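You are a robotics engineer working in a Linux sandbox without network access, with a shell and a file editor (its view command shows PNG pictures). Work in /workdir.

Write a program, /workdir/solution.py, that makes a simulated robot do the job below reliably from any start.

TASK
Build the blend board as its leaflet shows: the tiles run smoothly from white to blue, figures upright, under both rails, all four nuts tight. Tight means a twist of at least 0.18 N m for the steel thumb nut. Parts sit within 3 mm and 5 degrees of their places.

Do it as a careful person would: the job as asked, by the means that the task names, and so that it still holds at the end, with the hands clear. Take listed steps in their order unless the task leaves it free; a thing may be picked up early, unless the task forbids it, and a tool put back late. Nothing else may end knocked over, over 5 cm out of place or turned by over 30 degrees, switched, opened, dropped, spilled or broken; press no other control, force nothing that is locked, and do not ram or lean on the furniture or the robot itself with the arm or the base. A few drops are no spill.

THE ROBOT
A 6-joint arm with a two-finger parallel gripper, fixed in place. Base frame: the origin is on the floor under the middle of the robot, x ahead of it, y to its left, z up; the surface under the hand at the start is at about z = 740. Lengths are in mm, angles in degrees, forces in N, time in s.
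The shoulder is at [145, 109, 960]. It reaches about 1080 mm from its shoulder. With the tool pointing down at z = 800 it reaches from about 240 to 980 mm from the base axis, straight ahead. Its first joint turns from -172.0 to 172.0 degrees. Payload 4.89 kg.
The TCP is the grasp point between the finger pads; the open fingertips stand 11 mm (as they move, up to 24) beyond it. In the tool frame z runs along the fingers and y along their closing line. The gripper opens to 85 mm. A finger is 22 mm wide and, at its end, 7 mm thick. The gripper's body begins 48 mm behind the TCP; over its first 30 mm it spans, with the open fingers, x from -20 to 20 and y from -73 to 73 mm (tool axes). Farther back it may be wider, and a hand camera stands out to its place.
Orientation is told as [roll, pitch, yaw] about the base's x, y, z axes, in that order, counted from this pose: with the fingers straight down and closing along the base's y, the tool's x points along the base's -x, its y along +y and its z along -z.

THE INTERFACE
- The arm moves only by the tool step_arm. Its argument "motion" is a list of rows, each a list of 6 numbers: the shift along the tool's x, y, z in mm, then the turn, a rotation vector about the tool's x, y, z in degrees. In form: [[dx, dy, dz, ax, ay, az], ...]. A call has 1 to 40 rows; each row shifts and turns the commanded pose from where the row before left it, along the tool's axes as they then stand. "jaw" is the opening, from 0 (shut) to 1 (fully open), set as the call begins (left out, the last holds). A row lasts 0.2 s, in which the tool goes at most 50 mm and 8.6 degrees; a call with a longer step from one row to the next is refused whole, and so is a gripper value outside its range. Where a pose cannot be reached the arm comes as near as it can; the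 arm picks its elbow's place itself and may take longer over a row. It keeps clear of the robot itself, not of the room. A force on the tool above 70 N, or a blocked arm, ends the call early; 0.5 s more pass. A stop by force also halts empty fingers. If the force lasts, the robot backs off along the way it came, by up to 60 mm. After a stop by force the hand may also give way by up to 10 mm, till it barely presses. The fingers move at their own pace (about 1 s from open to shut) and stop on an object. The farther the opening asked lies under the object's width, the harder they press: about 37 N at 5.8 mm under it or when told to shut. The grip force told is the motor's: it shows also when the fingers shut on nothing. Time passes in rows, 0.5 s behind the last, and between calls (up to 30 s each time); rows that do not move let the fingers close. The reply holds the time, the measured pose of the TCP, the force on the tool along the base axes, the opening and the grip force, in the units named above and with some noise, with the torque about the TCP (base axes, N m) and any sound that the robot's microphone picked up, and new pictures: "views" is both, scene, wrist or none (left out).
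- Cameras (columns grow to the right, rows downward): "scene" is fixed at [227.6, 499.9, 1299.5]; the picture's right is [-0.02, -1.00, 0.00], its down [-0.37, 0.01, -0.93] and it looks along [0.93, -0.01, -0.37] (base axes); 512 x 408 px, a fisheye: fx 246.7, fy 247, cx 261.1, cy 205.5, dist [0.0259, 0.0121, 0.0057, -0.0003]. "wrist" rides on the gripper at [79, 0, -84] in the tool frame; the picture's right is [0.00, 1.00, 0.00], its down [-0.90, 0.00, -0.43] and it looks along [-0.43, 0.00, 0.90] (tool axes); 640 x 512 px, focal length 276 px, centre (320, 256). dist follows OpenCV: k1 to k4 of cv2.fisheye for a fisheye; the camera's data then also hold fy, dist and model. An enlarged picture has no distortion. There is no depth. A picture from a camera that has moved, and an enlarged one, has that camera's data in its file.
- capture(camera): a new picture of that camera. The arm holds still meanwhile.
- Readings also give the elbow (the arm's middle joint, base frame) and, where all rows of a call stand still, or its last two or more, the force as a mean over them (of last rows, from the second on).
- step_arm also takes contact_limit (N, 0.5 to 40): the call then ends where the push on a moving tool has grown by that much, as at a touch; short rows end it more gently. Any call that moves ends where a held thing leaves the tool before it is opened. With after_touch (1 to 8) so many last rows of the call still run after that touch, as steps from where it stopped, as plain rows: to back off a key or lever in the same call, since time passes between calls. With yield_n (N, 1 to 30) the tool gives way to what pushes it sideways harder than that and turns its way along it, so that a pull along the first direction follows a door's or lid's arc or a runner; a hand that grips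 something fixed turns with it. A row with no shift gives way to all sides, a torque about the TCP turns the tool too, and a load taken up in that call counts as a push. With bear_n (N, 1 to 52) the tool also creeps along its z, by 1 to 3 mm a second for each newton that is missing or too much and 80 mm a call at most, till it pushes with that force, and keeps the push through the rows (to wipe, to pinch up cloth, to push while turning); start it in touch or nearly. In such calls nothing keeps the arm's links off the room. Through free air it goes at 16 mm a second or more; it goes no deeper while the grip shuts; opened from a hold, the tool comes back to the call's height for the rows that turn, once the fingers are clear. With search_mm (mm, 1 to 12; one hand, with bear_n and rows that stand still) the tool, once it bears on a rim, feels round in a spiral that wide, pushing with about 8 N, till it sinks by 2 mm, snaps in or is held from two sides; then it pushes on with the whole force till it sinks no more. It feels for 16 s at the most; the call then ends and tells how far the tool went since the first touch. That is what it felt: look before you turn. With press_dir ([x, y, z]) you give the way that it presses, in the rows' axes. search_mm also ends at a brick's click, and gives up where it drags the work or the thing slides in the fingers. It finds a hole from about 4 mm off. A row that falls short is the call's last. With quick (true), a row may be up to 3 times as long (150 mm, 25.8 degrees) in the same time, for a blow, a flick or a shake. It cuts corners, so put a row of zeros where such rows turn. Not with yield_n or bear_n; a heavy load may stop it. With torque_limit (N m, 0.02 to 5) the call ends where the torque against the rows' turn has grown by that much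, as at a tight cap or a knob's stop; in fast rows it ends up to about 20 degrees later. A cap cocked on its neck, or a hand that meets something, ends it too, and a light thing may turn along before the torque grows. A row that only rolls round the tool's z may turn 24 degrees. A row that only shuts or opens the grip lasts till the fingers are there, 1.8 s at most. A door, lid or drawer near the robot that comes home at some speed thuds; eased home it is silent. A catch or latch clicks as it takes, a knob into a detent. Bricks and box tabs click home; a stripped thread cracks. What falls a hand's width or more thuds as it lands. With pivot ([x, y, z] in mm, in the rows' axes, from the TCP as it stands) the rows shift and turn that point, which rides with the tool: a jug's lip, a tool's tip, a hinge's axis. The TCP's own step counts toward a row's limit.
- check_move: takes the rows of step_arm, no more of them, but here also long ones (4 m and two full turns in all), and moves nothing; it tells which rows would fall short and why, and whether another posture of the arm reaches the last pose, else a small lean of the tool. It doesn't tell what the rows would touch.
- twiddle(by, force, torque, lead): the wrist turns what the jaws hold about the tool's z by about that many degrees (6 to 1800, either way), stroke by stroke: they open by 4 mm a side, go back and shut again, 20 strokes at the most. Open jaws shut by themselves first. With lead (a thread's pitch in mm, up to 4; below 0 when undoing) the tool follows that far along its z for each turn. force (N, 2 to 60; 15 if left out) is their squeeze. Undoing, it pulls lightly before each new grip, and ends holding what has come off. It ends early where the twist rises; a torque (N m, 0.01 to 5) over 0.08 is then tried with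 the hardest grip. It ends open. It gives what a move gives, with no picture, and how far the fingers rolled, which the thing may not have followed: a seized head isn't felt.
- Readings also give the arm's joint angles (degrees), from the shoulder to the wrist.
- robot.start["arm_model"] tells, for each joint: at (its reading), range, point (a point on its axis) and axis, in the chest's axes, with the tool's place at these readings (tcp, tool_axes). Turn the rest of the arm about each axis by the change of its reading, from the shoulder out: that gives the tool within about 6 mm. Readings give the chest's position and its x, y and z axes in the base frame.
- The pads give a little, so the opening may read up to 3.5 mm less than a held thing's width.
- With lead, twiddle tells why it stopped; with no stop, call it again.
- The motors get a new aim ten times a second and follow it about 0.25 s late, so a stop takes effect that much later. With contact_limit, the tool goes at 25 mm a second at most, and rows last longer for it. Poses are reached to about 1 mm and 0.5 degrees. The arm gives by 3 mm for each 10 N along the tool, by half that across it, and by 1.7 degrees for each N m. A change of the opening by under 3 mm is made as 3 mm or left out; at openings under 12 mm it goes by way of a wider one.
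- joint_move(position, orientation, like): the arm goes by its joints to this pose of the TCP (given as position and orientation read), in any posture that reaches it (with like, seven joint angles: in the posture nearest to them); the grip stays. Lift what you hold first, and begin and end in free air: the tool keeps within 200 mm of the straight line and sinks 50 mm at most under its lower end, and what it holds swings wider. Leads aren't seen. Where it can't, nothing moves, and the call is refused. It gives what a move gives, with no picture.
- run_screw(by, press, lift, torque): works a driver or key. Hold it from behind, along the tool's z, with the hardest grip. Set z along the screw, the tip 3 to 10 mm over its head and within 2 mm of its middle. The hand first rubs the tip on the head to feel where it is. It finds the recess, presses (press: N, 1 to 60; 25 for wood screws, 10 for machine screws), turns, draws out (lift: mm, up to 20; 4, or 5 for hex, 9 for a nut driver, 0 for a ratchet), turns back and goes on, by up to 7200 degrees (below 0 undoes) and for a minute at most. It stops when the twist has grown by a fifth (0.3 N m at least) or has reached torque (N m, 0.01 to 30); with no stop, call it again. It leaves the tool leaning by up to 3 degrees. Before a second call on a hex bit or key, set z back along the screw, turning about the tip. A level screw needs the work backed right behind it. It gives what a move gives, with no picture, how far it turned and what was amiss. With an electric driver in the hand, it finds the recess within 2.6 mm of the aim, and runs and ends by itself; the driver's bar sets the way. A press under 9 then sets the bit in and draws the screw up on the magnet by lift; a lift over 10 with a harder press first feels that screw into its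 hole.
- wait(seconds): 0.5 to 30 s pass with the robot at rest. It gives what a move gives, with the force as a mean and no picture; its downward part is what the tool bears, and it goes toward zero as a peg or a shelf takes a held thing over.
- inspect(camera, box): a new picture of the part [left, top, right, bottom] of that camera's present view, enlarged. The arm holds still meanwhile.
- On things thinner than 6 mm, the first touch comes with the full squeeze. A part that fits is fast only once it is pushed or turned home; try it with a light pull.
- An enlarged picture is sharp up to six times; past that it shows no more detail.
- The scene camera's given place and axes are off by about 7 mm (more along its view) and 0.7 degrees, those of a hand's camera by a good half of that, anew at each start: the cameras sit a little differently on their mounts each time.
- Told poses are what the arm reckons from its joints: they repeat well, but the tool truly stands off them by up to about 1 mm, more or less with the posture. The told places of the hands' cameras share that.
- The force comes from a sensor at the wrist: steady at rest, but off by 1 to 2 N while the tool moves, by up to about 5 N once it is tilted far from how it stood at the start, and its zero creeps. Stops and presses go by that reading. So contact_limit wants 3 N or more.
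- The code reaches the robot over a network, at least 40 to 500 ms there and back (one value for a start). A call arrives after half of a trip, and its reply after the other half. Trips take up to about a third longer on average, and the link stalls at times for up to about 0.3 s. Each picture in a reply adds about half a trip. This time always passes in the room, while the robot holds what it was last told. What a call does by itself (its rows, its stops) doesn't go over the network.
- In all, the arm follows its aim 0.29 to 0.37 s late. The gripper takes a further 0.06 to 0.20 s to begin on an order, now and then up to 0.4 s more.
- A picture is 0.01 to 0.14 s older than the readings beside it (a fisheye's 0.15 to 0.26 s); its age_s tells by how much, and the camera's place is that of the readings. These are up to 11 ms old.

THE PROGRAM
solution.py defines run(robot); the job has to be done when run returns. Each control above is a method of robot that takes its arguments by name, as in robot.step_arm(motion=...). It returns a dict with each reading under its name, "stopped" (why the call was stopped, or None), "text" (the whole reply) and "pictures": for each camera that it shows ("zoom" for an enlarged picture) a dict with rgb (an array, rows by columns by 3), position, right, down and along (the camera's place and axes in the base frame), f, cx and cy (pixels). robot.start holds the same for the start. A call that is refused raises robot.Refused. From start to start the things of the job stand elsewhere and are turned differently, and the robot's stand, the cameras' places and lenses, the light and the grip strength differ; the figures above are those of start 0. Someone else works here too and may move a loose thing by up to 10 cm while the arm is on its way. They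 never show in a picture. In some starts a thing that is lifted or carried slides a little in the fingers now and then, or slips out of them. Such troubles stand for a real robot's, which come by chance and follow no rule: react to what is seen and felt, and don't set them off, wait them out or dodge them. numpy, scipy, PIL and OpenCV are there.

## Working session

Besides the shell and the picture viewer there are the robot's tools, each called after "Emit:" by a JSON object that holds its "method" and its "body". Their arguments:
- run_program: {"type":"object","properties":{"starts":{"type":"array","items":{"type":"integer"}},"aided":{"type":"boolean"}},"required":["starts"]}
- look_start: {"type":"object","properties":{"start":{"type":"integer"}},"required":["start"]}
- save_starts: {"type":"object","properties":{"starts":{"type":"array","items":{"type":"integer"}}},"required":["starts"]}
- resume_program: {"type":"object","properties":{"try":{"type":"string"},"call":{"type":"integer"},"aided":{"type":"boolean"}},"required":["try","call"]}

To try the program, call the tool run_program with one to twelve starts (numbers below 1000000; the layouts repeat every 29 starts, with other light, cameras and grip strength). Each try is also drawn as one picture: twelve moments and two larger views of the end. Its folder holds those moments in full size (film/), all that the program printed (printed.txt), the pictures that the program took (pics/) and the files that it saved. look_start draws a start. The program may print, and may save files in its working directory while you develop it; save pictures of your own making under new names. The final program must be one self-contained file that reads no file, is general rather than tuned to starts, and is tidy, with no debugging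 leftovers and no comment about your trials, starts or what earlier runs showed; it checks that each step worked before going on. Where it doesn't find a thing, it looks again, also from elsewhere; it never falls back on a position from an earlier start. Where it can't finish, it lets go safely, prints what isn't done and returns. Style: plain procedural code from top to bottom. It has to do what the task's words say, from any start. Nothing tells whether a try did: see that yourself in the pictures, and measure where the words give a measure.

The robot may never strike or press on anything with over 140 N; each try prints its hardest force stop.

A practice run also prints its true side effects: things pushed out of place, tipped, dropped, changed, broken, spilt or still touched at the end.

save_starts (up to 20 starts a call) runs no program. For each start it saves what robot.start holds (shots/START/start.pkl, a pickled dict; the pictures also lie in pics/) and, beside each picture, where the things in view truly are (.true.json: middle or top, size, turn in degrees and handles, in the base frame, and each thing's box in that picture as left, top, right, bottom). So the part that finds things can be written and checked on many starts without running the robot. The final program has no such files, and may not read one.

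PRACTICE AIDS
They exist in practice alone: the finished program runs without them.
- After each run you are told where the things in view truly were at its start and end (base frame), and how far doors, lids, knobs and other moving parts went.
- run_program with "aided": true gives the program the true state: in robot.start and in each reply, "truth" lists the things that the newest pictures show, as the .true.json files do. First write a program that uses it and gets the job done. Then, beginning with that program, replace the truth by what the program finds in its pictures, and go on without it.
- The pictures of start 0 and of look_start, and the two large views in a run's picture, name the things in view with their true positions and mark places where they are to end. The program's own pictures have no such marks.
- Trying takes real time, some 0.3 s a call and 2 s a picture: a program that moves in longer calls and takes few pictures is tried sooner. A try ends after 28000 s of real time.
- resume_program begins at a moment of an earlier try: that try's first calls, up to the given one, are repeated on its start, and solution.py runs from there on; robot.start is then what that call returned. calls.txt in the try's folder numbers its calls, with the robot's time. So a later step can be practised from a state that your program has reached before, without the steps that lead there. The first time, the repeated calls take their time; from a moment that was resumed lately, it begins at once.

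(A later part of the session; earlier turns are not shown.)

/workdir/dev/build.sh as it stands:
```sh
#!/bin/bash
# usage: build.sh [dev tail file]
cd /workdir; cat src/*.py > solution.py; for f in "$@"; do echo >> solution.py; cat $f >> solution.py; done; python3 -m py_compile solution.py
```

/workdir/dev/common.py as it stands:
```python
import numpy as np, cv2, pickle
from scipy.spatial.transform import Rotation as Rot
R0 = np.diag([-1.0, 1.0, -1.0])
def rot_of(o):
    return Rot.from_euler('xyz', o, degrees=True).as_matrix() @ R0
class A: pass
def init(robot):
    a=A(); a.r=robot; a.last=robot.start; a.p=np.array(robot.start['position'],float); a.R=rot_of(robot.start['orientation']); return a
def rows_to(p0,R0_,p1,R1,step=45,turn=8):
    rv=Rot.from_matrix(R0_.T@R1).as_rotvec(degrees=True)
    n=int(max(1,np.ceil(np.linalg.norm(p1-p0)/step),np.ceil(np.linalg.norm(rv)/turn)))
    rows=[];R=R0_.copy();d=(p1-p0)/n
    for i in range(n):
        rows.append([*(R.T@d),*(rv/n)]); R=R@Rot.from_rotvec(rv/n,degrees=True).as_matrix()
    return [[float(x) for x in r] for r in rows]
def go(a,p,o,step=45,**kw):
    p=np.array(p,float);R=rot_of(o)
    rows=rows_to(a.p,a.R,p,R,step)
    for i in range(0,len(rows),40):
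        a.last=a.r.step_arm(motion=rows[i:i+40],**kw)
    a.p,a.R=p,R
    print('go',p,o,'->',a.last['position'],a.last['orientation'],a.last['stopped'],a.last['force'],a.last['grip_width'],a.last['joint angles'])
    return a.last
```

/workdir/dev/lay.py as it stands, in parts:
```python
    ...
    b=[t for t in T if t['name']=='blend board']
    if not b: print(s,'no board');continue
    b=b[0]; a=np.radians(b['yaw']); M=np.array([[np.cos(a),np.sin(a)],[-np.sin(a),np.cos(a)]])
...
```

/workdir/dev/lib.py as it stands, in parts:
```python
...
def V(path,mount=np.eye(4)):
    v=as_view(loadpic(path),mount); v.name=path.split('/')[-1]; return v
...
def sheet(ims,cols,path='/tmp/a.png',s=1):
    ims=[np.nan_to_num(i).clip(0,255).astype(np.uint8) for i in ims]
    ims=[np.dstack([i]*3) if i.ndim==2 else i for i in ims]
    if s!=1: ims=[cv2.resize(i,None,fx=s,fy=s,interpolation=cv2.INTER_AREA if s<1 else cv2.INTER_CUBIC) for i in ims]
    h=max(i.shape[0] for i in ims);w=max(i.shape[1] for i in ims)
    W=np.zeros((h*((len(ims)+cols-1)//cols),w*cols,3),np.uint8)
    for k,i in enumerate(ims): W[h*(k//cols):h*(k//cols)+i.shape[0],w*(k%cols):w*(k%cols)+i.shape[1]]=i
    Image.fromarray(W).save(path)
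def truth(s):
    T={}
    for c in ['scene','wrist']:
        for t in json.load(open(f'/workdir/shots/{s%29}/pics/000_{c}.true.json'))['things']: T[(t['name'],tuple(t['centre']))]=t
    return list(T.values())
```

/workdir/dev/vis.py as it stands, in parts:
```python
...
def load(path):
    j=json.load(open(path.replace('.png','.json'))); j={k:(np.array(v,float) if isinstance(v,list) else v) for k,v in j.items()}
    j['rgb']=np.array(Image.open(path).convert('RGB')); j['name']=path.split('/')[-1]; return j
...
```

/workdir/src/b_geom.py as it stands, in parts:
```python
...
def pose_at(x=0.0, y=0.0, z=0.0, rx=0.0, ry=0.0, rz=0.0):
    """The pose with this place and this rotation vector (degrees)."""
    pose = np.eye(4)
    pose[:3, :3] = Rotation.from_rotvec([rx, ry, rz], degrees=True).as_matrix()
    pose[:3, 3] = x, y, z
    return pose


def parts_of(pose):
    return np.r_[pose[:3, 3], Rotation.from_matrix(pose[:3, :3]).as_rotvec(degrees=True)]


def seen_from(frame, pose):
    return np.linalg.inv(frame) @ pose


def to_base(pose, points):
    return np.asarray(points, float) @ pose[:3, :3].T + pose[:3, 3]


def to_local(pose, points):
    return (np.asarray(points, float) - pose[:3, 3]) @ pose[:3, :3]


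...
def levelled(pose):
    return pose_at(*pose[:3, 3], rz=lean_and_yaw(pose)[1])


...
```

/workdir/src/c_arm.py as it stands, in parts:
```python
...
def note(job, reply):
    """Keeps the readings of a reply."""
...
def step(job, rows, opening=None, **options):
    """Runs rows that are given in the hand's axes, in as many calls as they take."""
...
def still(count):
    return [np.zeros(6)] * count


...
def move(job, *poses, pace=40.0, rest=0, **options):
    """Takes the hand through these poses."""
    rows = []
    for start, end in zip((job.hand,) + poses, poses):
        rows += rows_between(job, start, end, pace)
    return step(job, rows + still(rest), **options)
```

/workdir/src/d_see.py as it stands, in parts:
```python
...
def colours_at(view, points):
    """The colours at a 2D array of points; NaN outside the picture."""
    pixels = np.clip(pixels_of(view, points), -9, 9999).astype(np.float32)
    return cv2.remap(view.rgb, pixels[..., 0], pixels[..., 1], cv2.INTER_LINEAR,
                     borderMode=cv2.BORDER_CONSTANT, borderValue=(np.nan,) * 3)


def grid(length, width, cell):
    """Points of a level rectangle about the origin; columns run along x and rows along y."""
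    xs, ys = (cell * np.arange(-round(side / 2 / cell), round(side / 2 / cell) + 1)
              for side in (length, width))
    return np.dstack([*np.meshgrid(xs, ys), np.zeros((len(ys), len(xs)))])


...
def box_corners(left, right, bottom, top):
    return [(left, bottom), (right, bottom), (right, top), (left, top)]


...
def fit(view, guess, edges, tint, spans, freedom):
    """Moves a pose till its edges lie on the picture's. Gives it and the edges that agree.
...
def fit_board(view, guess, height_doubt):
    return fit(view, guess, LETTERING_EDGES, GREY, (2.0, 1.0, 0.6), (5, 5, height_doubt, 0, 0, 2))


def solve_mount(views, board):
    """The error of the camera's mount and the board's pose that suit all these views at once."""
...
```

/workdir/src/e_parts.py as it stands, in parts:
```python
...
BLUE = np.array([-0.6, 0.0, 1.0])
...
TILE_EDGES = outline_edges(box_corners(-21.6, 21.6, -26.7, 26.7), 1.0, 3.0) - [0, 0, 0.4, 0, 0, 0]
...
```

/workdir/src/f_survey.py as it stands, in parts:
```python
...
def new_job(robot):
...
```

```bash
cd /workdir && cat runs/008_start2/printed.txt | cut -c1-700; sed -n 28,75p runs/008_start2/calls.txt | cut -c1-260
```

```text
picked tile 5 54.1 [-8.0000e-01 -2.5000e-01 -8.4200e+00  1.6000e-01 -1.6000e-01 -1.7975e+02]
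board [ 0.47 -0.06  0.47  0.    0.   -0.03] 369
tile (0, 0) [ 0.3   0.75 -0.12] -> [ 0.22 -0.35  3.63] [-0.1 -0.3  0.5]
tile (0.7, 0) [ 0.29 -0.42 -0.22] -> [ 0.61 -0.42  3.73] [-0.1 -0.4  1.2]
tile (-0.7, 0) [-0.38 -0.94 -0.22] -> [-1.74  0.    2.03] [-0.4  0.3 -0.7]
tile (1.2, 0) [1.4  0.33 0.38] -> [1.63 0.65 3.63] [-0.2 -0.6  0.2]
tile (-1.2, 0) [-1.21 -0.17 -0.22] -> [-0.26 -0.08  3.43] [ 0.2 -0.4  1.1]
tile (2, 0) [ 1.59  0.39 -0.32] -> [1.8  0.59 3.93] [ 0.4 -0.5  0.8]
tile (0, 0.8) [-0.7   0.82 -0.32] -> [-0.5   0.84  3.23] [-0.6 -0.4  0.2]
tile (0, -0.8) [-0.08 -0.84  0.18] -> [ 0.02 -0.45  3.43] [ 0.  -0.4  1.3]
tile (0, 1.5) [ 0.19  1.14 -0.22] -> [0.19 1.34 3.63] [-0.6 -0.2  0.4]
search [ 0.77 -0.26 -1.77 -0.9  -0.31  1.68] [-5.6  7.4  7.7] None t: 162.4
position: [763.6, -142.3, 787.5]
orientation: [1.0, 0.4, 90.2]
force: [-5.6, 7.4, 7.7]
mean force: [-1.12, -0.3, 7.72]
wrist_torque: [0.05, 0.15, -0.01]
grip_width: 54.1
grip_force: 20.4
joint angles: [-21.9, 44.1, 0.0, 82.7, 126.0, 90.8, -112.1]
elbow: [337.0, -103.9, 1265.0]
joints allow a turn about the tool's z of: [280.0, -60.0]
the tool went since the first touch: [-1.5, 1.4, -5.1]

board [-0.59 -0.28 -0.36  0.    0.    0.1 ] 454
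picked rail None 25.9 [ 4.500e-01  1.000e-01 -1.542e+01  3.000e-01 -2.000e-01  1.000e-02]
board [ 0.26 -0.41 -0.27  0.    0.   -0.01] 254
rail (0, 0) [ 0.57  0.15 -0.25] -> [0.16 0.42 4.25] [-0.2 -0.5  1.1]
rail (0.7, 0) [ 0.94  0.01 -0.15] -> [0.57 0.33 4.16] [-0.6  0.2  1.5]
rail (-0.7, 0) [-0.46  0.08  0.15] -> [-0.24  0.16  3.95] [ 0.  -0.5  1.1]
rail (1.4, 0) [0.98 0.6  0.25] -> [ 0.9   0.37 23.95] [-0.2  0.1  1.1]
rail (-1.4, 0) [-1.17 -0.48  0.25] -> [-1.26  0.07  4.25] [-0.2 -0.7  1.3]
rail (0, 0.8) [0.39 1.05 0.35] -> [-0.1   0.77 12.75] [ 0.2 -0.1  0.4]
rail (0, -0.8) [-0.12 -0.65  0.05] -> [ 0.52 -0.22  3.75] [-0.2 -0.2  1.1]
rail (0, 1.5) [-0.17  1.37  0.05] -> [-0.47  1.26 23.45] [-1.  -0.6 -0.4]
rail (0, -1.5) [-0.1  -1.8   0.15] -> [ 0.45 -0.97  4.26] [ 0.2 -0.8  1.4]
rail (2.2, 0) [2.56 0.4  0.05] -> [ 2.66  0.13 20.95] [-0.2  0.3 -0.2]
search [ 2.35  0.69  3.75  0.1  -0.1   0.15] [-1.  -0.2  2.4] stopped in row 3: it sank and bears again, or is held from two sides; the commanded pose is now the measured one t: 298.0
position: [799.9, -144.7, 809.4]
orientation: [-0.2, 0.1, -91.0]
force: [-1.0, -0.2, 2.4]
mean force: [-0.93, -0.06, 4.64]
wrist_torque: [0.02, -0.07, 0.01]
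grip_width: 25.9
grip_force: 19.2
joint angles: [-21.3, 46.2, 0.0, 74.8, 120.8, 90.0, 69.7]
elbow: [348.0, -105.1, 1254.0]
joints allow a turn about the tool's z of: [100.0, -240.0]
the tool went since the first touch: [-1.0, -0.4, -8
board [ 1.23  0.73  0.37  0.    0.   -0.09] 305
picked nut None 25.9 [ 3.200e-01  1.100e-01 -1.290e+01 -3.100e-01  3.100e-01 -1.798e+02]
board [-0.3  -0.59  0.24  0.    0.    0.08] 313
nut (0, 0) [ 2.000e-02 -1.700e-01 -9.994e+01] -> [-0.45 -0.08 -8.05] [-0.1 -0.1  0.5]
nut (0.7, 0) [  0.56  -0.36 -99.94] -> [-0.08 -0.1  -7.94] [-1.   0.1  0.5]
nut (-0.7, 0) [  -0.75    0.41 -100.44] -> [-0.19  0.   -7.74] [-0.3 -1.6 -1.9]
nut (1.4, 0) [  1.25  -0.1  -99.94] -> [1.31 0.13 0.56] [ 0.2 -1.1  0.3]
nut (-1.4, 0) [-1.590e+00  5.000e-02 -9.994e+01] -> [-0.49  0.17 -7.74] [-0.4 -2.2  1. ]
nut (0, 0.8) [ -0.11   0.95 -99.94] -> [-0.2   0.58 -0.04] [-0.2 -0.6 -0.2]
nut (0, -0.8) [-8.000e-02 -4.200e-01 -9.994e+01] -> [-0.49 -1.02 -7.84] [0.6 0.1 1.2]
nut (2.2, 0) [  1.34  -0.56 -99.84] -> [1.88 0.65 0.46] [-0.3 -0.5  0.4]
search [  0.56   1.85  -7.05  -0.42  -0.2  -99.84] [ 0.2 -0.4  1.1] stopped in row 3: it sank and bears again, or is held from two sides; the commanded pose is now the measured one t: 400.4
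position: [797.3, -326.3, 825.7]
orientation: [-0.1, 0.2, -11.2]
force: [0.2, -0.4, 1.1]
mean force: [0.12, -0.56, 7.31]
wrist_torque: [0.13, 0.0, 0.01]
grip_width: 25.9
grip_force: 18.5
joint angles: [-33.4, 52.1, 0.0, 60.9, 112.9, 90.1, -22.2]
elbow: [343.8, -179.0, 1221.0]
joints allow a turn about the tool's z of: [190.0, -150.0]
the tool went since the first touch: [0.5, 1.7, -7.4]
c
[-0.42 -1.48 -5.95] t: 430.2; position: [794.0, -325.2, 826.8]; orientation: [-0.3, 0.2, -11.7]; force: [0.1, -0.8, 0.4]; mean force: [0.04, -0.96, 0.53]; wrist_torque: [0.11, 0.03, 0.0]; grip_width: 38.7; grip_force: 0.0; joint angles: [-33.4, 51.4, 0.0, 62.0, 113.4, 90.4, -21.7]; elbow: [341.0, -176.9, 1225.2]; chest position: [-0.1, -0.2, 960.1]; chest axes: [[1.0, 0.0, 0.0], [0.0, 1.0, 0.0], [0.0, 0.0, 1.0]]; fingers rolled: 360.0; strokes: 4
{'stopped': None, 't': 430.2, 'position': [794.0, -325.2, 826.8], 'orientation': [-0.3, 0.2, -11.7], 'force': [0.1, -0.8, 0.4], 'mean force': [0.04, -0.96, 0.53], 'wrist_torque': [0.11, 0.03, 0.0], 'grip_width': 38.7, 'grip_force': 0.0, 'joint angles': [-33.4, 51.4, 0.0, 62.0, 113.4, 90.4, -21.7], 'elbow': [341.0, -176.9, 1225.2], 'chest position': [-0.1, -0.2, 960.1], 'chest axes': [[1.0, 0.0, 0.0], [0.0, 1.0, 0.0], [0.0, 0.0, 1.0]], 'fingers rolled': 360.0, 'strokes': 4, 'pictures': {}}
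[-0.36 -2.53 -8.05] t: 495.7; position: [793.5, -325.2, 824.7]; orientation: [-0.2, 0.2, 178.0]; force: [-0.3, -1.1, 0.2]; mean force: [-0.34, -0.9, 0.03]; wrist_torque: [0.14, -0.03, 0.01]; grip_width: 38.7; grip_force: 0.1; joint angles: [-33.6, 51.4, 0.0, 62.4, 113.8, 89.7, 148.4]; elbow: [341.0, -177.9, 1224.8]; chest position: [-0.1, -0.2, 960.1]; chest axes: [[1.0, 0.0, 0.0], [0.0, 1.0, 0.0], [0.0, 0.0, 1.0]]; fingers rolled: 1070.0; strokes: 7

[ -0.31  -2.59 -10.55] t: 559.0; position: [793.3, -325.2, 822.2]; orientation: [0.0, 0.8, 178.0]; force: [-0.1, -1.2, 0.2]; mean force: [-0.26, -1.07, 0.15]; wrist_torque: [0.19, 0.01, 0.02]; grip_width: 39.7; grip_force: 0.2; joint angles: [-33.7, 51.2, 0.0, 63.3, 115.2, 89.6, 148.4]; elbow: [339.9, -177.9, 1226.1]; chest position: [-0.1, -0.2, 960.1]; chest axes: [[1.0, 0.0, 0.0], [0.0, 1.0, 0.0], [0.0, 0.0, 1.0]]; fingers rolled: 900.0; strokes: 6

[ -1.63  -2.18 -10.84] t: 642.0; position: [793.3, -323.6, 821.9]; orientation: [1.0, -0.2, -95.8]; force: [-0.2, -1.1, 0.6]; mean force: [-0.06, -0.91, 0.47]; wrist_torque: [0.15, -0.04, 0.01]; grip_width: 38.4; grip_force: 0.0; joint angles: [-33.5, 51.0, 0.0, 63.9, 115.9, 89.7, 62.3]; elbow: [339.0, -176.9, 1227.0]; chest position: [-0.1, -0.2, 960.1]; chest axes: [[1.0, 0.0, 0.0], [0.0, 1.0, 0.0], [0.0, 0.0, 1.0]]; fingers rolled: 797.0; strokes: 8

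[ -1.82  -2.06 -10.84] t: 654.5; position: [793.5, -323.4, 821.9]; orientation: [0.8, -0.2, -100.5]; force: [0.1, -0.2, 0.7]; mean force: [0.09, -0.58, 0.69]; wrist_torque: [0.02, 0.02, 0.01]; grip_width: 38.7; grip_force: 0.0; joint angles: [-33.5, 51.1, 0.0, 63.7, 115.6, 89.8, 67.0]; elbow: [339.9, -177.1, 1226.9]; chest position: [-0.1, -0.2, 960.1]; chest axes: [[1.0, 0.0, 0.0], [0.0, 1.0, 0.0], [0.0, 0.0, 1.0]]; fingers rolled: 0.0; strokes: 2; stopped: the twist at the wrist rose to the torque asked for

28 52.0 s step_arm
29 54.0 s step_arm
30 58.9 s step_arm
31 59.0 s capture
32 60.4 s step_arm
33 61.7 s step_arm
34 63.0 s step_arm
35 64.3 s step_arm
36 65.7 s step_arm
37 67.4 s step_arm
38 68.3 s step_arm
39 69.7 s step_arm
40 71.0 s step_arm
41 72.3 s step_arm
42 73.6 s step_arm
43 75.0 s step_arm
44 76.6 s step_arm
45 77.5 s step_arm
46 78.8 s step_arm
47 80.2 s step_arm
48 81.5 s step_arm
49 82.8 s step_arm
50 84.2 s step_arm
51 86.2 s step_arm
52 87.1 s step_arm
53 88.5 s step_arm
54 89.8 s step_arm
55 91.1 s step_arm
56 92.4 s step_arm
57 93.7 s step_arm
58 95.7 s step_arm
59 96.6 s step_arm
60 98.0 s step_arm
61 99.3 s step_arm
62 100.6 s step_arm
63 101.9 s step_arm
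64 103.2 s step_arm
65 105.0 s step_arm
66 105.9 s step_arm
67 107.2 s step_arm
68 108.6 s step_arm
69 110.1 s step_arm
70 111.4 s step_arm
71 112.7 s step_arm
72 114.6 s step_arm
73 115.5 s step_arm
74 116.9 s step_arm
75 118.3 s step_arm
```

View /workdir/runs/008_start2/film.png

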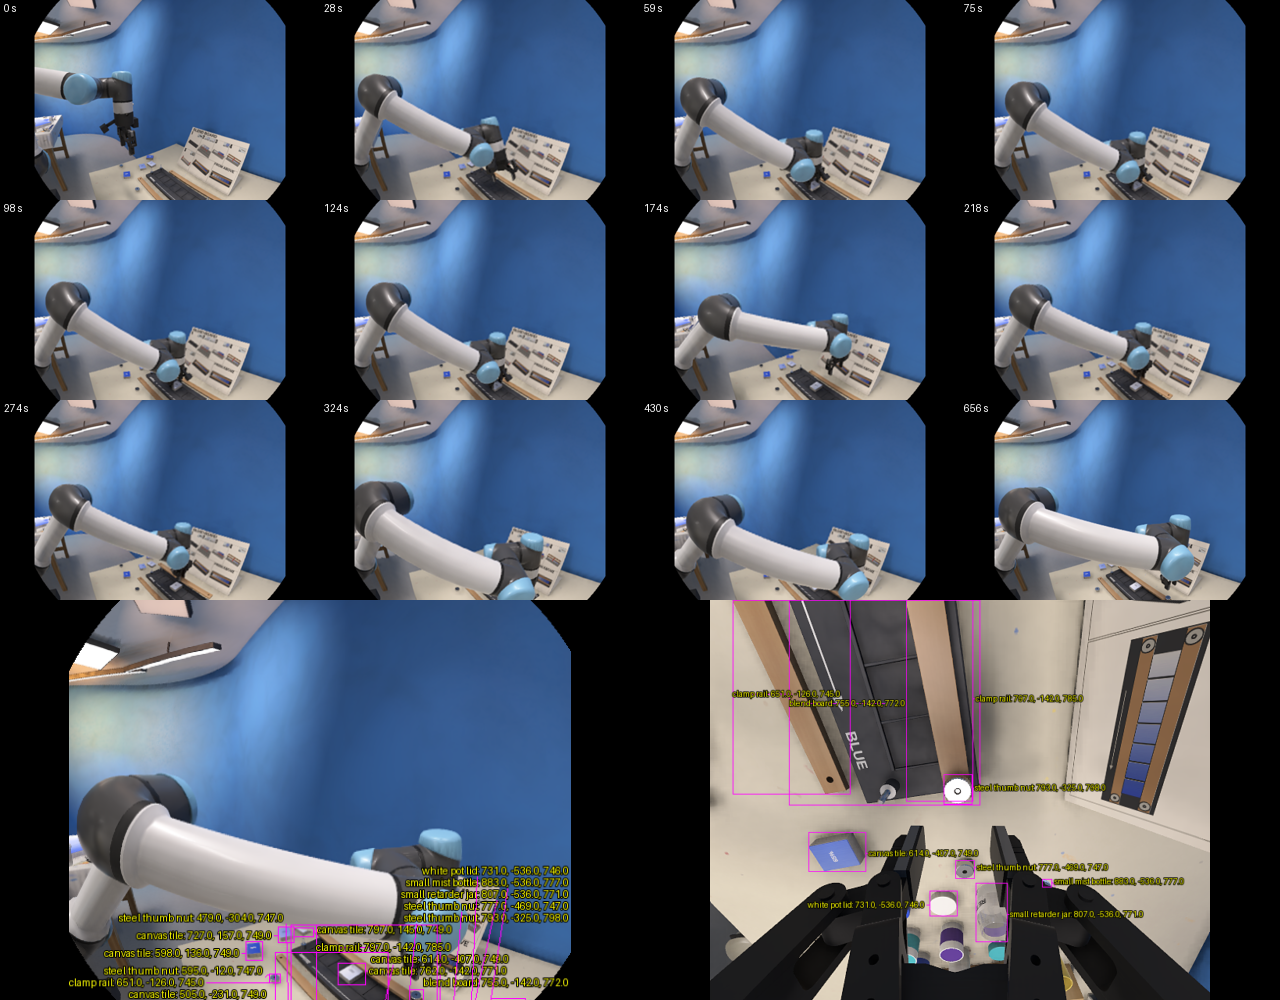

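View /workdir/start0/pics/000_scene.png

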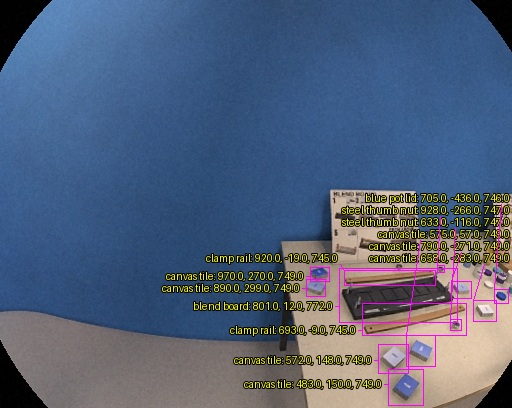

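```bash
cd /workdir/runs/008_start2/pics && python3 -c "
from PIL import Image
ims=[Image.open(f).convert('RGB').crop((160,100,480,380)).resize((640,560),Image.LANCZOS) for f in ['039_wrist.png','121_wrist.png','132_wrist.png','212_wrist.png']]
W=Image.new('RGB',(1280,1120))
for k,i in enumerate(ims): W.paste(i,(640*(k%2),560*(k//2)))
W.save('/tmp/a.png')"
```

```text
(no output)
```

View /tmp/a.png

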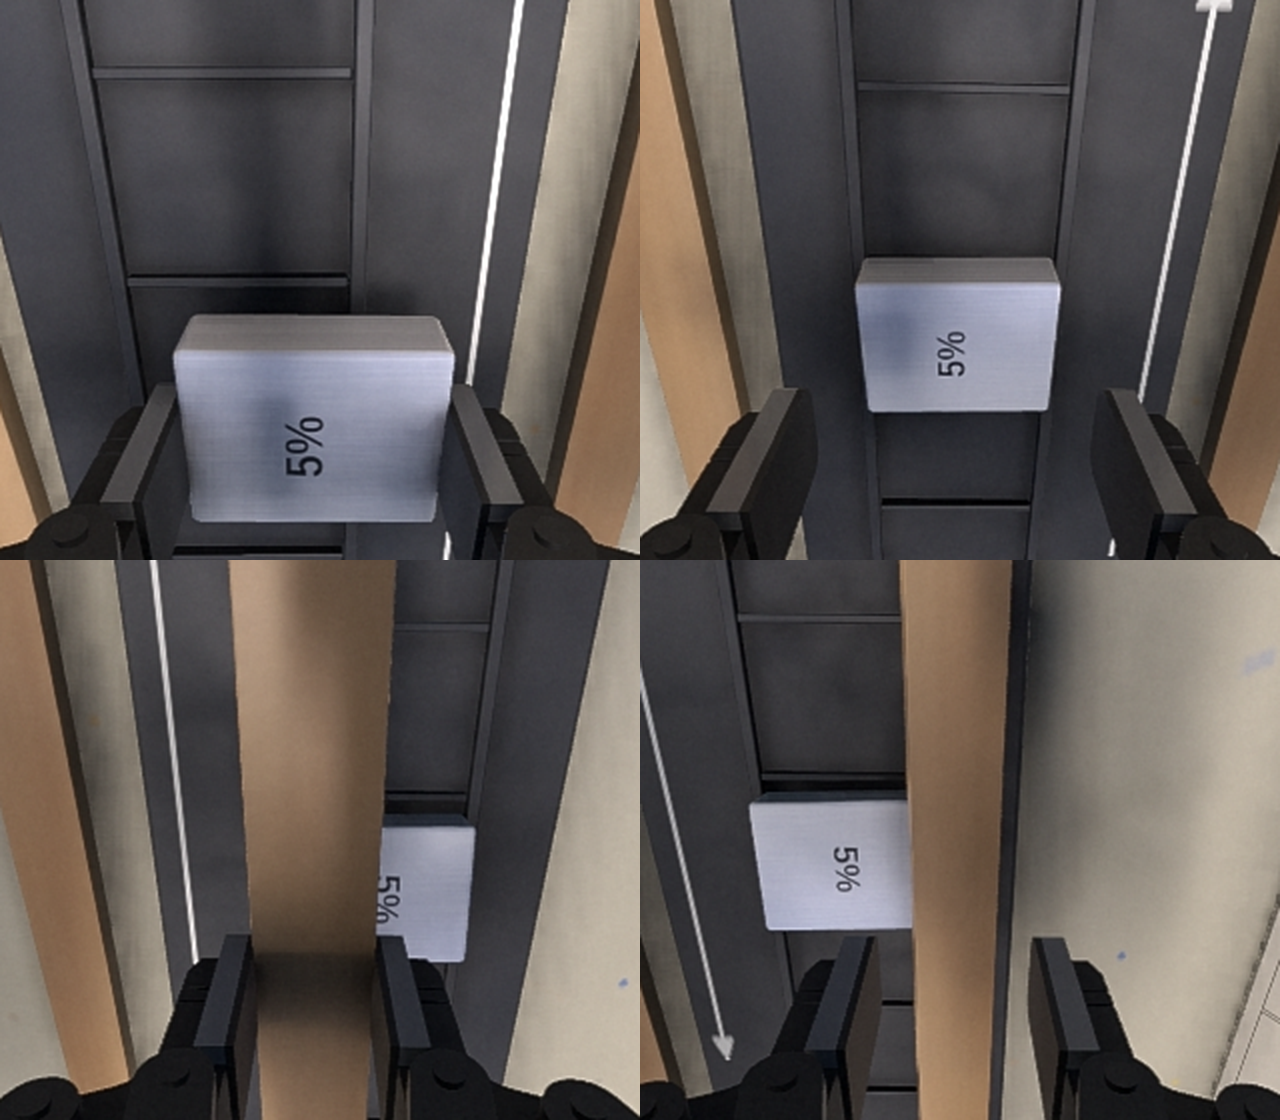

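```bash
cd /workdir && cat > dev/t8.py <<'E'
exec(open('/workdir/dev/lib.py').read())
d='/workdir/runs/008_start2/pics/'
vs=[V(d+f'{i:03d}_wrist.png') for i in (2,5,7,10,12,15,17,20,22,25,27)]
b0=pose_at(762,-142,762,rz=-91)
mount,board,rms=solve_mount(vs,b0);print(parts_of(mount),parts_of(board),rms)
board=levelled(board)
ims=[]
for f in ('039','121','132','212','223'):
    v=V(d+f+'_wrist.png',mount)
    b,a=fit_board(v,board,.5);print(f,parts_of(seen_from(board,b)),len(a))
    g=grid(160,90,.2)
    im=np.nan_to_num(colours_at(v,to_base(b,g+[0,0,3.5])))*1.6
    im=im.clip(0,255).astype(np.uint8).copy()
    for k in (-1,0,1):
        p=(np.array(box_corners(47*k-22.6,47*k+22.6,-27.6,27.6))/.2+[400,225]).astype(np.int32)
        cv2.polylines(im,[p],True,(255,0,0),1)
    ims.append(im[::-1])
    if f in('121','212'):
        for fr in [(5,5,0,0,0,5),(5,5,3,8,8,5)]:
            p,a=fit(v,b@pose_at(z=17.5),TILE_EDGES,None,(3,1.5,.8),fr);print('  tile',parts_of(seen_from(b,p)),len(a))
sheet(ims[:4],2)
E
python3 dev/t8.py
```

```text
[ 1.26  0.2   3.05 -0.15 -0.03 -0.17] [ 764.06 -141.92  762.88    0.08    0.08  -91.2 ] 0.27054595382138247
039 [ 0.44 -0.05  0.51  0.    0.   -0.03] 371
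121 [-0.13 -0.36  0.08  0.    0.    0.07] 454
  tile [ 1.53  0.76 17.5   0.    0.    1.52] 84
  tile [ 3.63  0.29 20.42  0.26 -5.5   1.15] 168
132 [ 0.14 -0.76 -0.17  0.    0.    0.06] 254
212 [ 1.38  0.    0.25  0.    0.   -0.04] 304
  tile [ 2.53 -0.9  17.5   0.    0.   -1.1 ] 62
  tile [ 2.24 -0.97 17.76  0.87 -6.88  2.05] 130
223 [ 1.05 -0.58  0.32  0.    0.    0.04] 313
```

View /tmp/a.png

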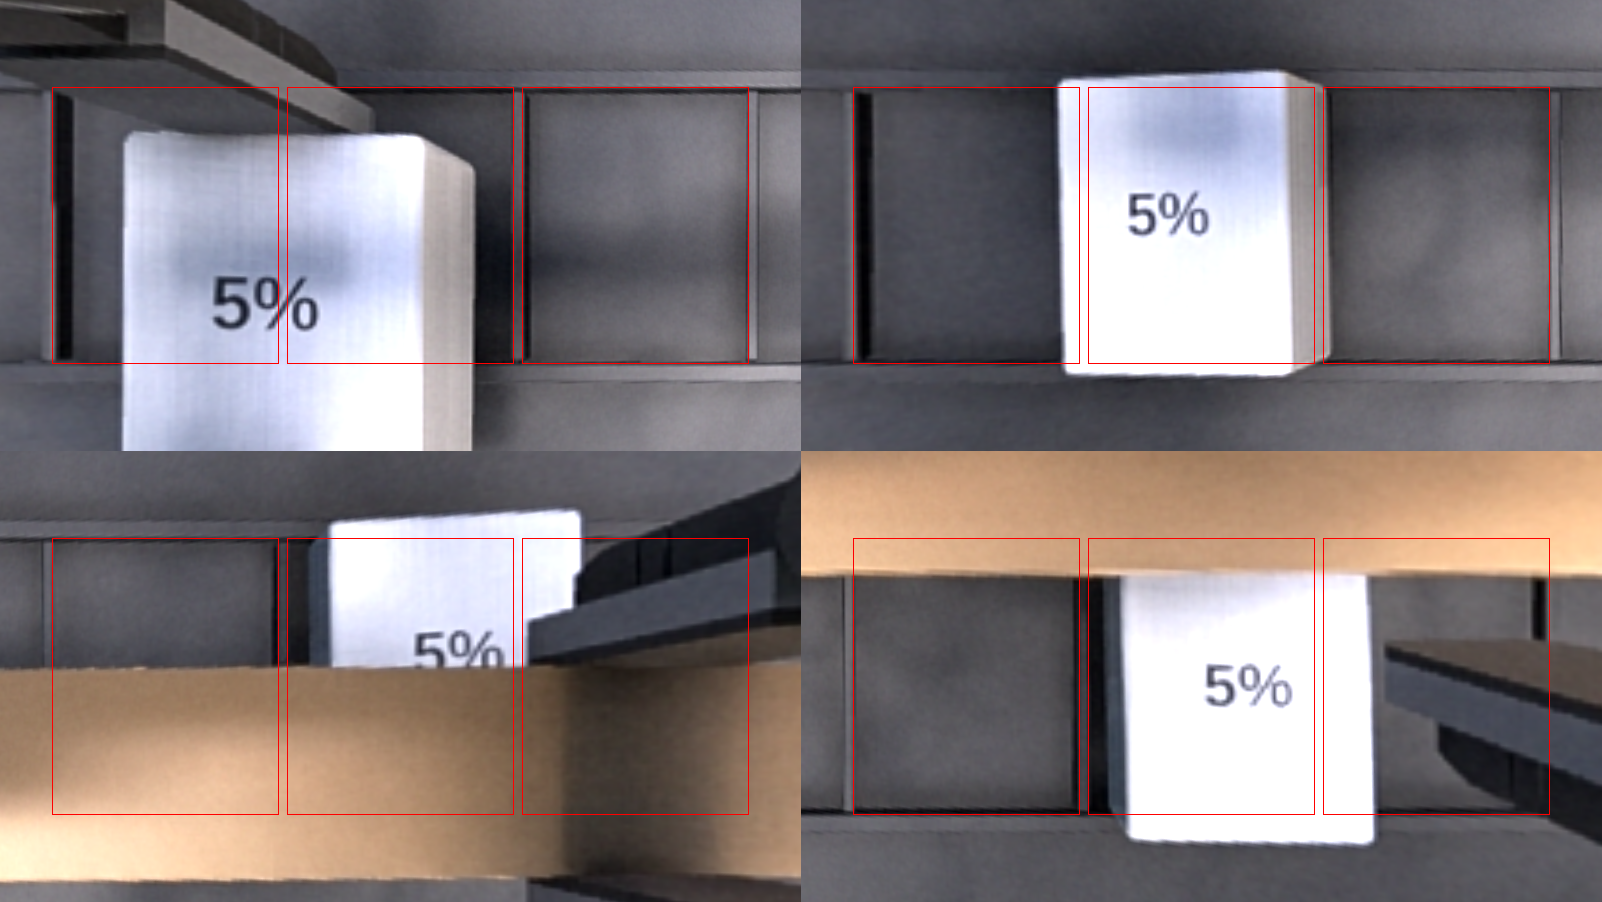

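```bash
cd /workdir && cat >> dev/t8.py <<'E'
v0=V(d+'000_wrist.png');import pickle
st=pickle.load(open('/workdir/shots/2/start.pkl','rb'))
job=SimpleNamespace();note(job,st);cam=seen_from(job.hand,v0.told)
v=V(d+'039_wrist.png',mount);hand=v.told@np.linalg.inv(cam)
E=TILE_EDGES[(abs(TILE_EDGES[:,0])>13)]
g=pose_at(-.8,-.25,-8.42,rz=180)
for tint in (BLUE,None):
  for fr in [(5,5,0,0,0,5),(5,5,3,0,0,5),(5,5,3,8,8,5)]:
    p,a=fit(v,hand@g,E,tint,(3,1.5,.8),fr);print('held',parts_of(seen_from(hand@pose_at(rz=180),p)),len(a))
v=V(d+'031_zoom.png',mount)
print(v.rgb.shape)
E
python3 dev/t8.py | tail -7; python3 - <<'E'
import pickle,numpy as np
for s in (3,7):
    D=pickle.load(open(f'/workdir/runs/007_start{s}/data.pkl','rb'))
    print(type(D), len(D), D.keys() if isinstance(D,dict) else [type(x) for x in D[:5]])
E
cat runs/007_start3/printed.txt | cut -c1-250 | head -70
```

```text
held [ 0.97  1.27 -8.42  0.    0.   -0.72] 70
held [ 1.99  1.29 -7.13  0.    0.    0.22] 109
held [ 1.39  1.11 -7.95  0.46  0.69 -0.19] 114
held [ 1.03  1.29 -8.42  0.    0.   -0.86] 65
held [ 2.26  1.4  -6.88  0.    0.    0.2 ] 106
held [ 1.49  1.11 -7.93  0.44  0.86 -0.17] 114
(512, 640, 3)
<class 'dict'> 4 dict_keys(['T', 'log', 'mount', 'board'])
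<class 'dict'> 4 dict_keys(['T', 'log', 'mount', 'board'])
85 85.1 tip 10.1 1.4 10.2 1.5 10.9 stopped in row 16: the force on the tool changed by as much as was asked; the commanded pose now lies on the row's line, as far along as the tool got
64 64.3 tip 17.2 1.7 17.3 1.4 18.2 stopped in row 13: the force on the tool changed by as much as was asked; the commanded pose now lies on the row's line, as far along as the tool got
34 34.4 tip 22.3 1.0 22.3 0.9 23.7 stopped in row 9: the force on the tool changed by as much as was asked; the commanded pose now lies on the row's line, as far along as the tool got
10 10.4 tip 23.6 1.3 23.6 0.6 25.0 stopped in row 10: the force on the tool changed by as much as was asked; the commanded pose now lies on the row's line, as far along as the tool got
tile 54.1 38.7 [0.2 0.4 0.6]
tile 54.1 39.4 [-0.1 -0.2  3.4]
tile 54.1 38.7 [0.2 0.2 0.6]
tile 46.4 0.0 [-0.6  0.4  1.2]
tile 54.1 39.0 [-0.3  0.3  3.4]
tile 54.1 39.5 [-0.2 -0.5  0.6]
tile 54.1 39.0 [0.2 0.1 0.5]
rail 25.9 38.8 [0.1 0.1 0.3]
rail 25.9 39.0 [-1.1  0.3  3.3]
nut 25.9 39.4 [-0.3 -0.7  0.5]
nut 25.9 38.8 [-0.6 -0.5  1.2]
nut 25.9 39.4 [-0.5 -0.5  0.4]
nut 25.9 39.3 [-0.5 -0.1  0.3]
```

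```bash
cd /workdir && cat > dev/r_fine.py <<'E'
def run(robot):
    job=new_job(robot)
    h=pose_at(760,-100,900,rz=90)
    move(job,h,rest=3)
    h0=job.hand.copy();cmd=[h0.copy()]
    log=[]
    def go(tag,*offs,rest=1):
        rows=[]
        for o in offs:
            p=h0@pose_at(*o);rows.append(parts_of(seen_from(cmd[0],p)));cmd[0]=p
        r=step(job,rows+still(rest))
        log.append((tag,offs[-1],parts_of(seen_from(h0,job.hand)),r['joint angles'],r['t']))
    Z=np.zeros(6);I=np.eye(6)
    for ax,s in ((0,.2),(1,.2),(2,.2),(5,.1)):
        for k in list(range(1,11))+list(range(9,-1,-1)): go('A%d'%ax,I[ax]*s*k)
    for k in range(8): go('C',I[2]*3,Z)
    for k in range(8): go('D',I[2]*20,Z)
    o=np.array([3,3,3,1,1,1.])
    for k in range(8): go('E',o,Z)
    for k in range(8): go('F',-o,Z)
    for k in range(8): go('G',o,o*.8,o*.6,o*.4,o*.2,Z)
    rng=np.random.default_rng(0)
    for k in range(12):
        t=rng.normal(size=6)*[.6,.6,.6,.2,.2,.2];go('H',t+o,t)
    for k in range(12):
        t=rng.normal(size=6)*[.6,.6,.6,.2,.2,.2];go('I',t+o,t+o,t,rest=4)
    for k in range(6): go('J',t,rest=5)
    import pickle;pickle.dump(log,open('data.pkl','wb'))
E
dev/build.sh dev/r_fine.py
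```

```text
(no output)
```

Emit:
{"method": "run_program", "body": {"starts": [2], "aided": true}}

```text
start 2: the program ran to its end; ended at 206 s after 151 calls; force stops 0; side effects: none; picture: runs/009_start2/film.png
truly, at the start (base frame, mm): blend board middle [756.0, -141.0, 772.0], turned -91.0 degrees; canvas tile middle [781.0, -397.0, 749.0], turned -180.0 degrees; canvas tile middle [797.0, 145.0, 749.0], turned 7.0 degrees; canvas tile middle [505.0, -231.0, 749.0], turned -32.0 degrees; canvas tile middle [727.0, 157.0, 749.0], turned -15.0 degrees; canvas tile middle [614.0, -407.0, 749.0], turned 92.0 degrees; canvas tile middle [840.0, 232.0, 749.0], turned -132.0 degrees; canvas tile middle [598.0, 136.0, 749.0], turned -22.0 degrees; clamp rail middle [855.0, -192.0, 745.0], turned -90.0 degrees; clamp rail middle [651.0, -126.0, 745.0], turned -91.0 degrees; steel thumb nut middle [603.0, 251.0, 747.0], turned 143.0 degrees; steel thumb nut middle [595.0, -12.0, 747.0], turned -151.0 degrees; steel thumb nut middle [777.0, -469.0, 747.0], turned -59.0 degrees; steel thumb nut middle [479.0, -304.0, 747.0], turned -36.0 degrees
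truly, at the end (base frame, mm): blend board middle [756.0, -141.0, 772.0], turned -91.0 degrees; canvas tile middle [781.0, -397.0, 749.0], turned -180.0 degrees; canvas tile middle [797.0, 145.0, 749.0], turned 7.0 degrees; canvas tile middle [505.0, -231.0, 749.0], turned -32.0 degrees; canvas tile middle [727.0, 157.0, 749.0], turned -15.0 degrees; canvas tile middle [614.0, -407.0, 749.0], turned 92.0 degrees; canvas tile middle [840.0, 232.0, 749.0], turned -132.0 degrees; canvas tile middle [598.0, 136.0, 749.0], turned -22.0 degrees; clamp rail middle [855.0, -192.0, 745.0], turned -90.0 degrees; clamp rail middle [651.0, -126.0, 745.0], turned -91.0 degrees; steel thumb nut middle [603.0, 251.0, 747.0], turned 143.0 degrees; steel thumb nut middle [595.0, -12.0, 747.0], turned -151.0 degrees; steel thumb nut middle [777.0, -469.0, 747.0], turned -59.0 degrees; steel thumb nut middle [479.0, -304.0, 747.0], turned -36.0 degrees; blend board leaflet middle [1025.0, -183.0, 873.0], turned -94.0 degrees
```

```bash
cd /workdir && python3 - <<'E'
import pickle,numpy as np
np.set_printoptions(precision=1,suppress=True,linewidth=190,floatmode='fixed')
L=pickle.load(open('runs/009_start2/data.pkl','rb'))
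for tag in ('A0','A1','A2','A5'):
    ax=int(tag[1]);print(tag,np.array([l[2][ax] for l in L if l[0]==tag]))
    print('   last',[l[2] for l in L if l[0]==tag][-1])
for tag in 'CDEFGHIJ':
    E=np.array([l[2]-l[1] for l in L if l[0]==tag]);print(tag,'mean',E.mean(0).round(2).tolist(),'sd',E.std(0).round(2).tolist())
    if tag in 'CE':print(E.T)
E
```

```text
A0 [-0.0 -0.0 -0.0 -0.0 -0.0 -0.0  0.9  0.9  0.9  0.9  0.9  0.9  0.9  0.9  0.5  0.5 -0.1 -0.1 -0.1 -0.1]
   last [-0.1  0.0  0.1  0.0  0.0  0.0]
A1 [ 0.0  0.0 -0.1  0.0  0.6  1.4  1.4  1.4  1.4  1.4  1.4  1.4  1.4  1.4  1.4  0.6  0.5  0.5  0.1  0.1]
   last [ 0.1  0.1 -0.1 -0.1 -0.0  0.0]
A2 [-0.1 -0.1 -0.1  1.3  1.3  1.3  1.3  1.3  2.1  2.1  2.1  2.1  2.1  1.1  1.1  1.1  1.1  1.1  0.0  0.0]
   last [0.2 0.1 0.0 0.0 0.0 0.0]
A5 [ 0.0  0.0  0.0  0.5  0.5  0.5  0.5  0.4  1.0  1.0  1.0  1.0  0.4  0.4  0.4  0.4  0.4 -0.1 -0.1 -0.1]
   last [ 0.2  0.1  0.0  0.0  0.0 -0.1]
C mean [-0.05, -0.11, 0.15, -0.07, 0.0, -0.1] sd [0.05, 0.14, 0.22, 0.04, 0.0, 0.0]
[[-0.1 -0.1 -0.1 -0.1 -0.0 -0.0 -0.0  0.0]
 [-0.3 -0.3 -0.2 -0.1 -0.1  0.0  0.0  0.1]
 [ 0.3  0.0 -0.3  0.2  0.1  0.5  0.3  0.1]
 [ 0.0 -0.1 -0.1 -0.1 -0.1  0.0 -0.1 -0.1]
 [ 0.0  0.0  0.0  0.0  0.0  0.0  0.0  0.0]
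 [-0.1 -0.1 -0.1 -0.1 -0.1 -0.1 -0.1 -0.1]]
D mean [-0.06, -0.06, 0.19, 0.0, 0.0, -0.08] sd [0.05, 0.07, 0.21, 0.0, 0.0, 0.04]
E mean [-0.5, 0.06, 0.15, 0.01, 0.05, -0.06] sd [0.19, 0.15, 0.17, 0.12, 0.1, 0.1]
[[-0.3 -0.6 -0.2 -0.7 -0.8 -0.4 -0.6 -0.4]
 [-0.1  0.1  0.4  0.0  0.0  0.1 -0.1  0.1]
 [ 0.2  0.4  0.1  0.0  0.0  0.2 -0.1  0.4]
 [ 0.1  0.1 -0.1 -0.2  0.2  0.0  0.0  0.0]
 [ 0.2  0.1 -0.0 -0.1  0.2  0.0  0.0  0.0]
 [-0.2 -0.2  0.1 -0.0 -0.0  0.0 -0.1 -0.1]]
F mean [-0.6, 0.0, 0.1, 0.0, 0.02, -0.09] sd [0.12, 0.13, 0.16, 0.09, 0.07, 0.03]
G mean [-0.31, -0.24, 0.11, -0.01, 0.14, -0.04] sd [0.28, 0.26, 0.27, 0.08, 0.09, 0.09]
H mean [-0.34, -0.29, 0.47, 0.01, 0.0, -0.09] sd [0.2, 0.26, 0.26, 0.13, 0.11, 0.1]
I mean [-0.29, -0.14, 0.4, 0.07, -0.07, -0.12] sd [0.23, 0.13, 0.28, 0.09, 0.14, 0.12]
J mean [0.02, 0.07, 0.4, 0.02, 0.13, -0.08] sd [0.0, 0.0, 0.0, 0.0, 0.0, 0.0]
```

```bash
cd /workdir && cat dev/lay.py | head -40; cat > dev/lay2.py <<'E'
exec(open('/workdir/dev/lib.py').read())
ims=[]
for s in range(29):
    T=truth(s)
    B=[t for t in T if t['name']=='blend board']
    if not B: print(s,'no board');continue
    b=pose_at(*B[0]['centre'][:2],762,rz=B[0]['yaw'])@pose_at(y=7)
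    L=[t for t in T if 'leaflet' in t['name']]
    n=[sum(k in t['name'] for t in T) for k in('tile','rail','nut')]
    im=np.full((200,270,3),255,np.uint8)
    def px(p): q=to_local(b,p);return np.c_[q[:,0]/4+125,100-q[:,1]/4].astype(np.int32)
    for t in T:
        p=pose_at(*t['centre'],rz=t['yaw'])
        c={'canvas tile':(0,0,255),'clamp rail':(200,120,0),'steel thumb nut':(0,150,0),'blend board':(0,0,0)}.get(t['name'],(255,0,0))
        cv2.polylines(im,[px(to_base(p,[[*q,0] for q in box_corners(-t['size'][0]/2,t['size'][0]/2,-t['size'][1]/2,t['size'][1]/2)]))],True,c,1)
    a=np.radians(np.arange(-90,91,3));cv2.polylines(im,[px(np.c_[60+925*np.cos(a),925*np.sin(a),a*0])],False,(255,0,255),1)
    cv2.putText(im,str(s),(3,14),0,.5,(0,0,0));cv2.rectangle(im,(0,0),(269,199),(128,128,128));ims.append(im)
    if L:
        l=seen_from(b,pose_at(*L[0]['centre'],rz=L[0]['yaw']));print(s,n,parts_of(l)[[0,1,5]],L[0]['size'])
    else: print(s,n)
sheet(ims,6)
E
python3 dev/lay2.py
```

```text
import json,pickle,numpy as np,sys
sys.path.insert(0,'/workdir/dev')
from common import *
for s in list(range(31))+[40]:
    d=pickle.load(open(f'shots/{s}/start.pkl','rb'))
    T={}
    for c in ['scene','wrist']:
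        for t in json.load(open(f'shots/{s}/pics/000_{c}.true.json'))['things']:
            T[(t['name'],tuple(t['centre']))]=t
    T=list(T.values())
    b=[t for t in T if t['name']=='blend board']
    if not b: print(s,'no board');continue
    b=b[0]; a=np.radians(b['yaw']); M=np.array([[np.cos(a),np.sin(a)],[-np.sin(a),np.cos(a)]])
    def rad(n): return sorted([int(np.hypot(t['centre'][0]-60,t['centre'][1])) for t in T if t['name']==n])
    P=np.array([M@(np.array(t['centre'][:2])-b['centre'][:2]) for t in T if t['name'] in('canvas tile','steel thumb nut')])
    w=d['pictures']['wrist'];R=rot_of(d['orientation'])
    print(s,[int(x) for x in b['centre'][:2]],int(b['yaw']),'tiles',len(rad('canvas tile')),rad('canvas tile')[-2:],'nuts',len(rad('steel thumb nut')),rad('steel thumb nut')[-2:],'rails',rad('clamp rail'),P.min(0).round(),P.max(0).round(), (R.T@(w['position']-d['position'])).round(1) if s<5 else '')
0 [7, 2, 4]
1 [7, 2, 4]
2 [7, 2, 4]
3 [7, 2, 4]
4 [7, 2, 4]
5 [7, 2, 4]
6 [7, 2, 4]
7 [7, 2, 4]
8 [7, 2, 4]
9 [7, 2, 3]
10 [7, 2, 4]
11 [7, 2, 2]
12 [7, 2, 3]
13 [7, 2, 4]
14 [7, 2, 4]
15 [7, 2, 4]
16 [7, 2, 4]
17 [7, 2, 4]
18 [7, 2, 4]
19 [7, 2, 4]
20 [7, 2, 4]
21 [7, 2, 3]
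22 [7, 2, 4]
23 [7, 2, 4]
24 [7, 2, 1]
25 [7, 2, 4]
26 [7, 2, 3]
27 [7, 2, 3]
28 [7, 2, 4]
```

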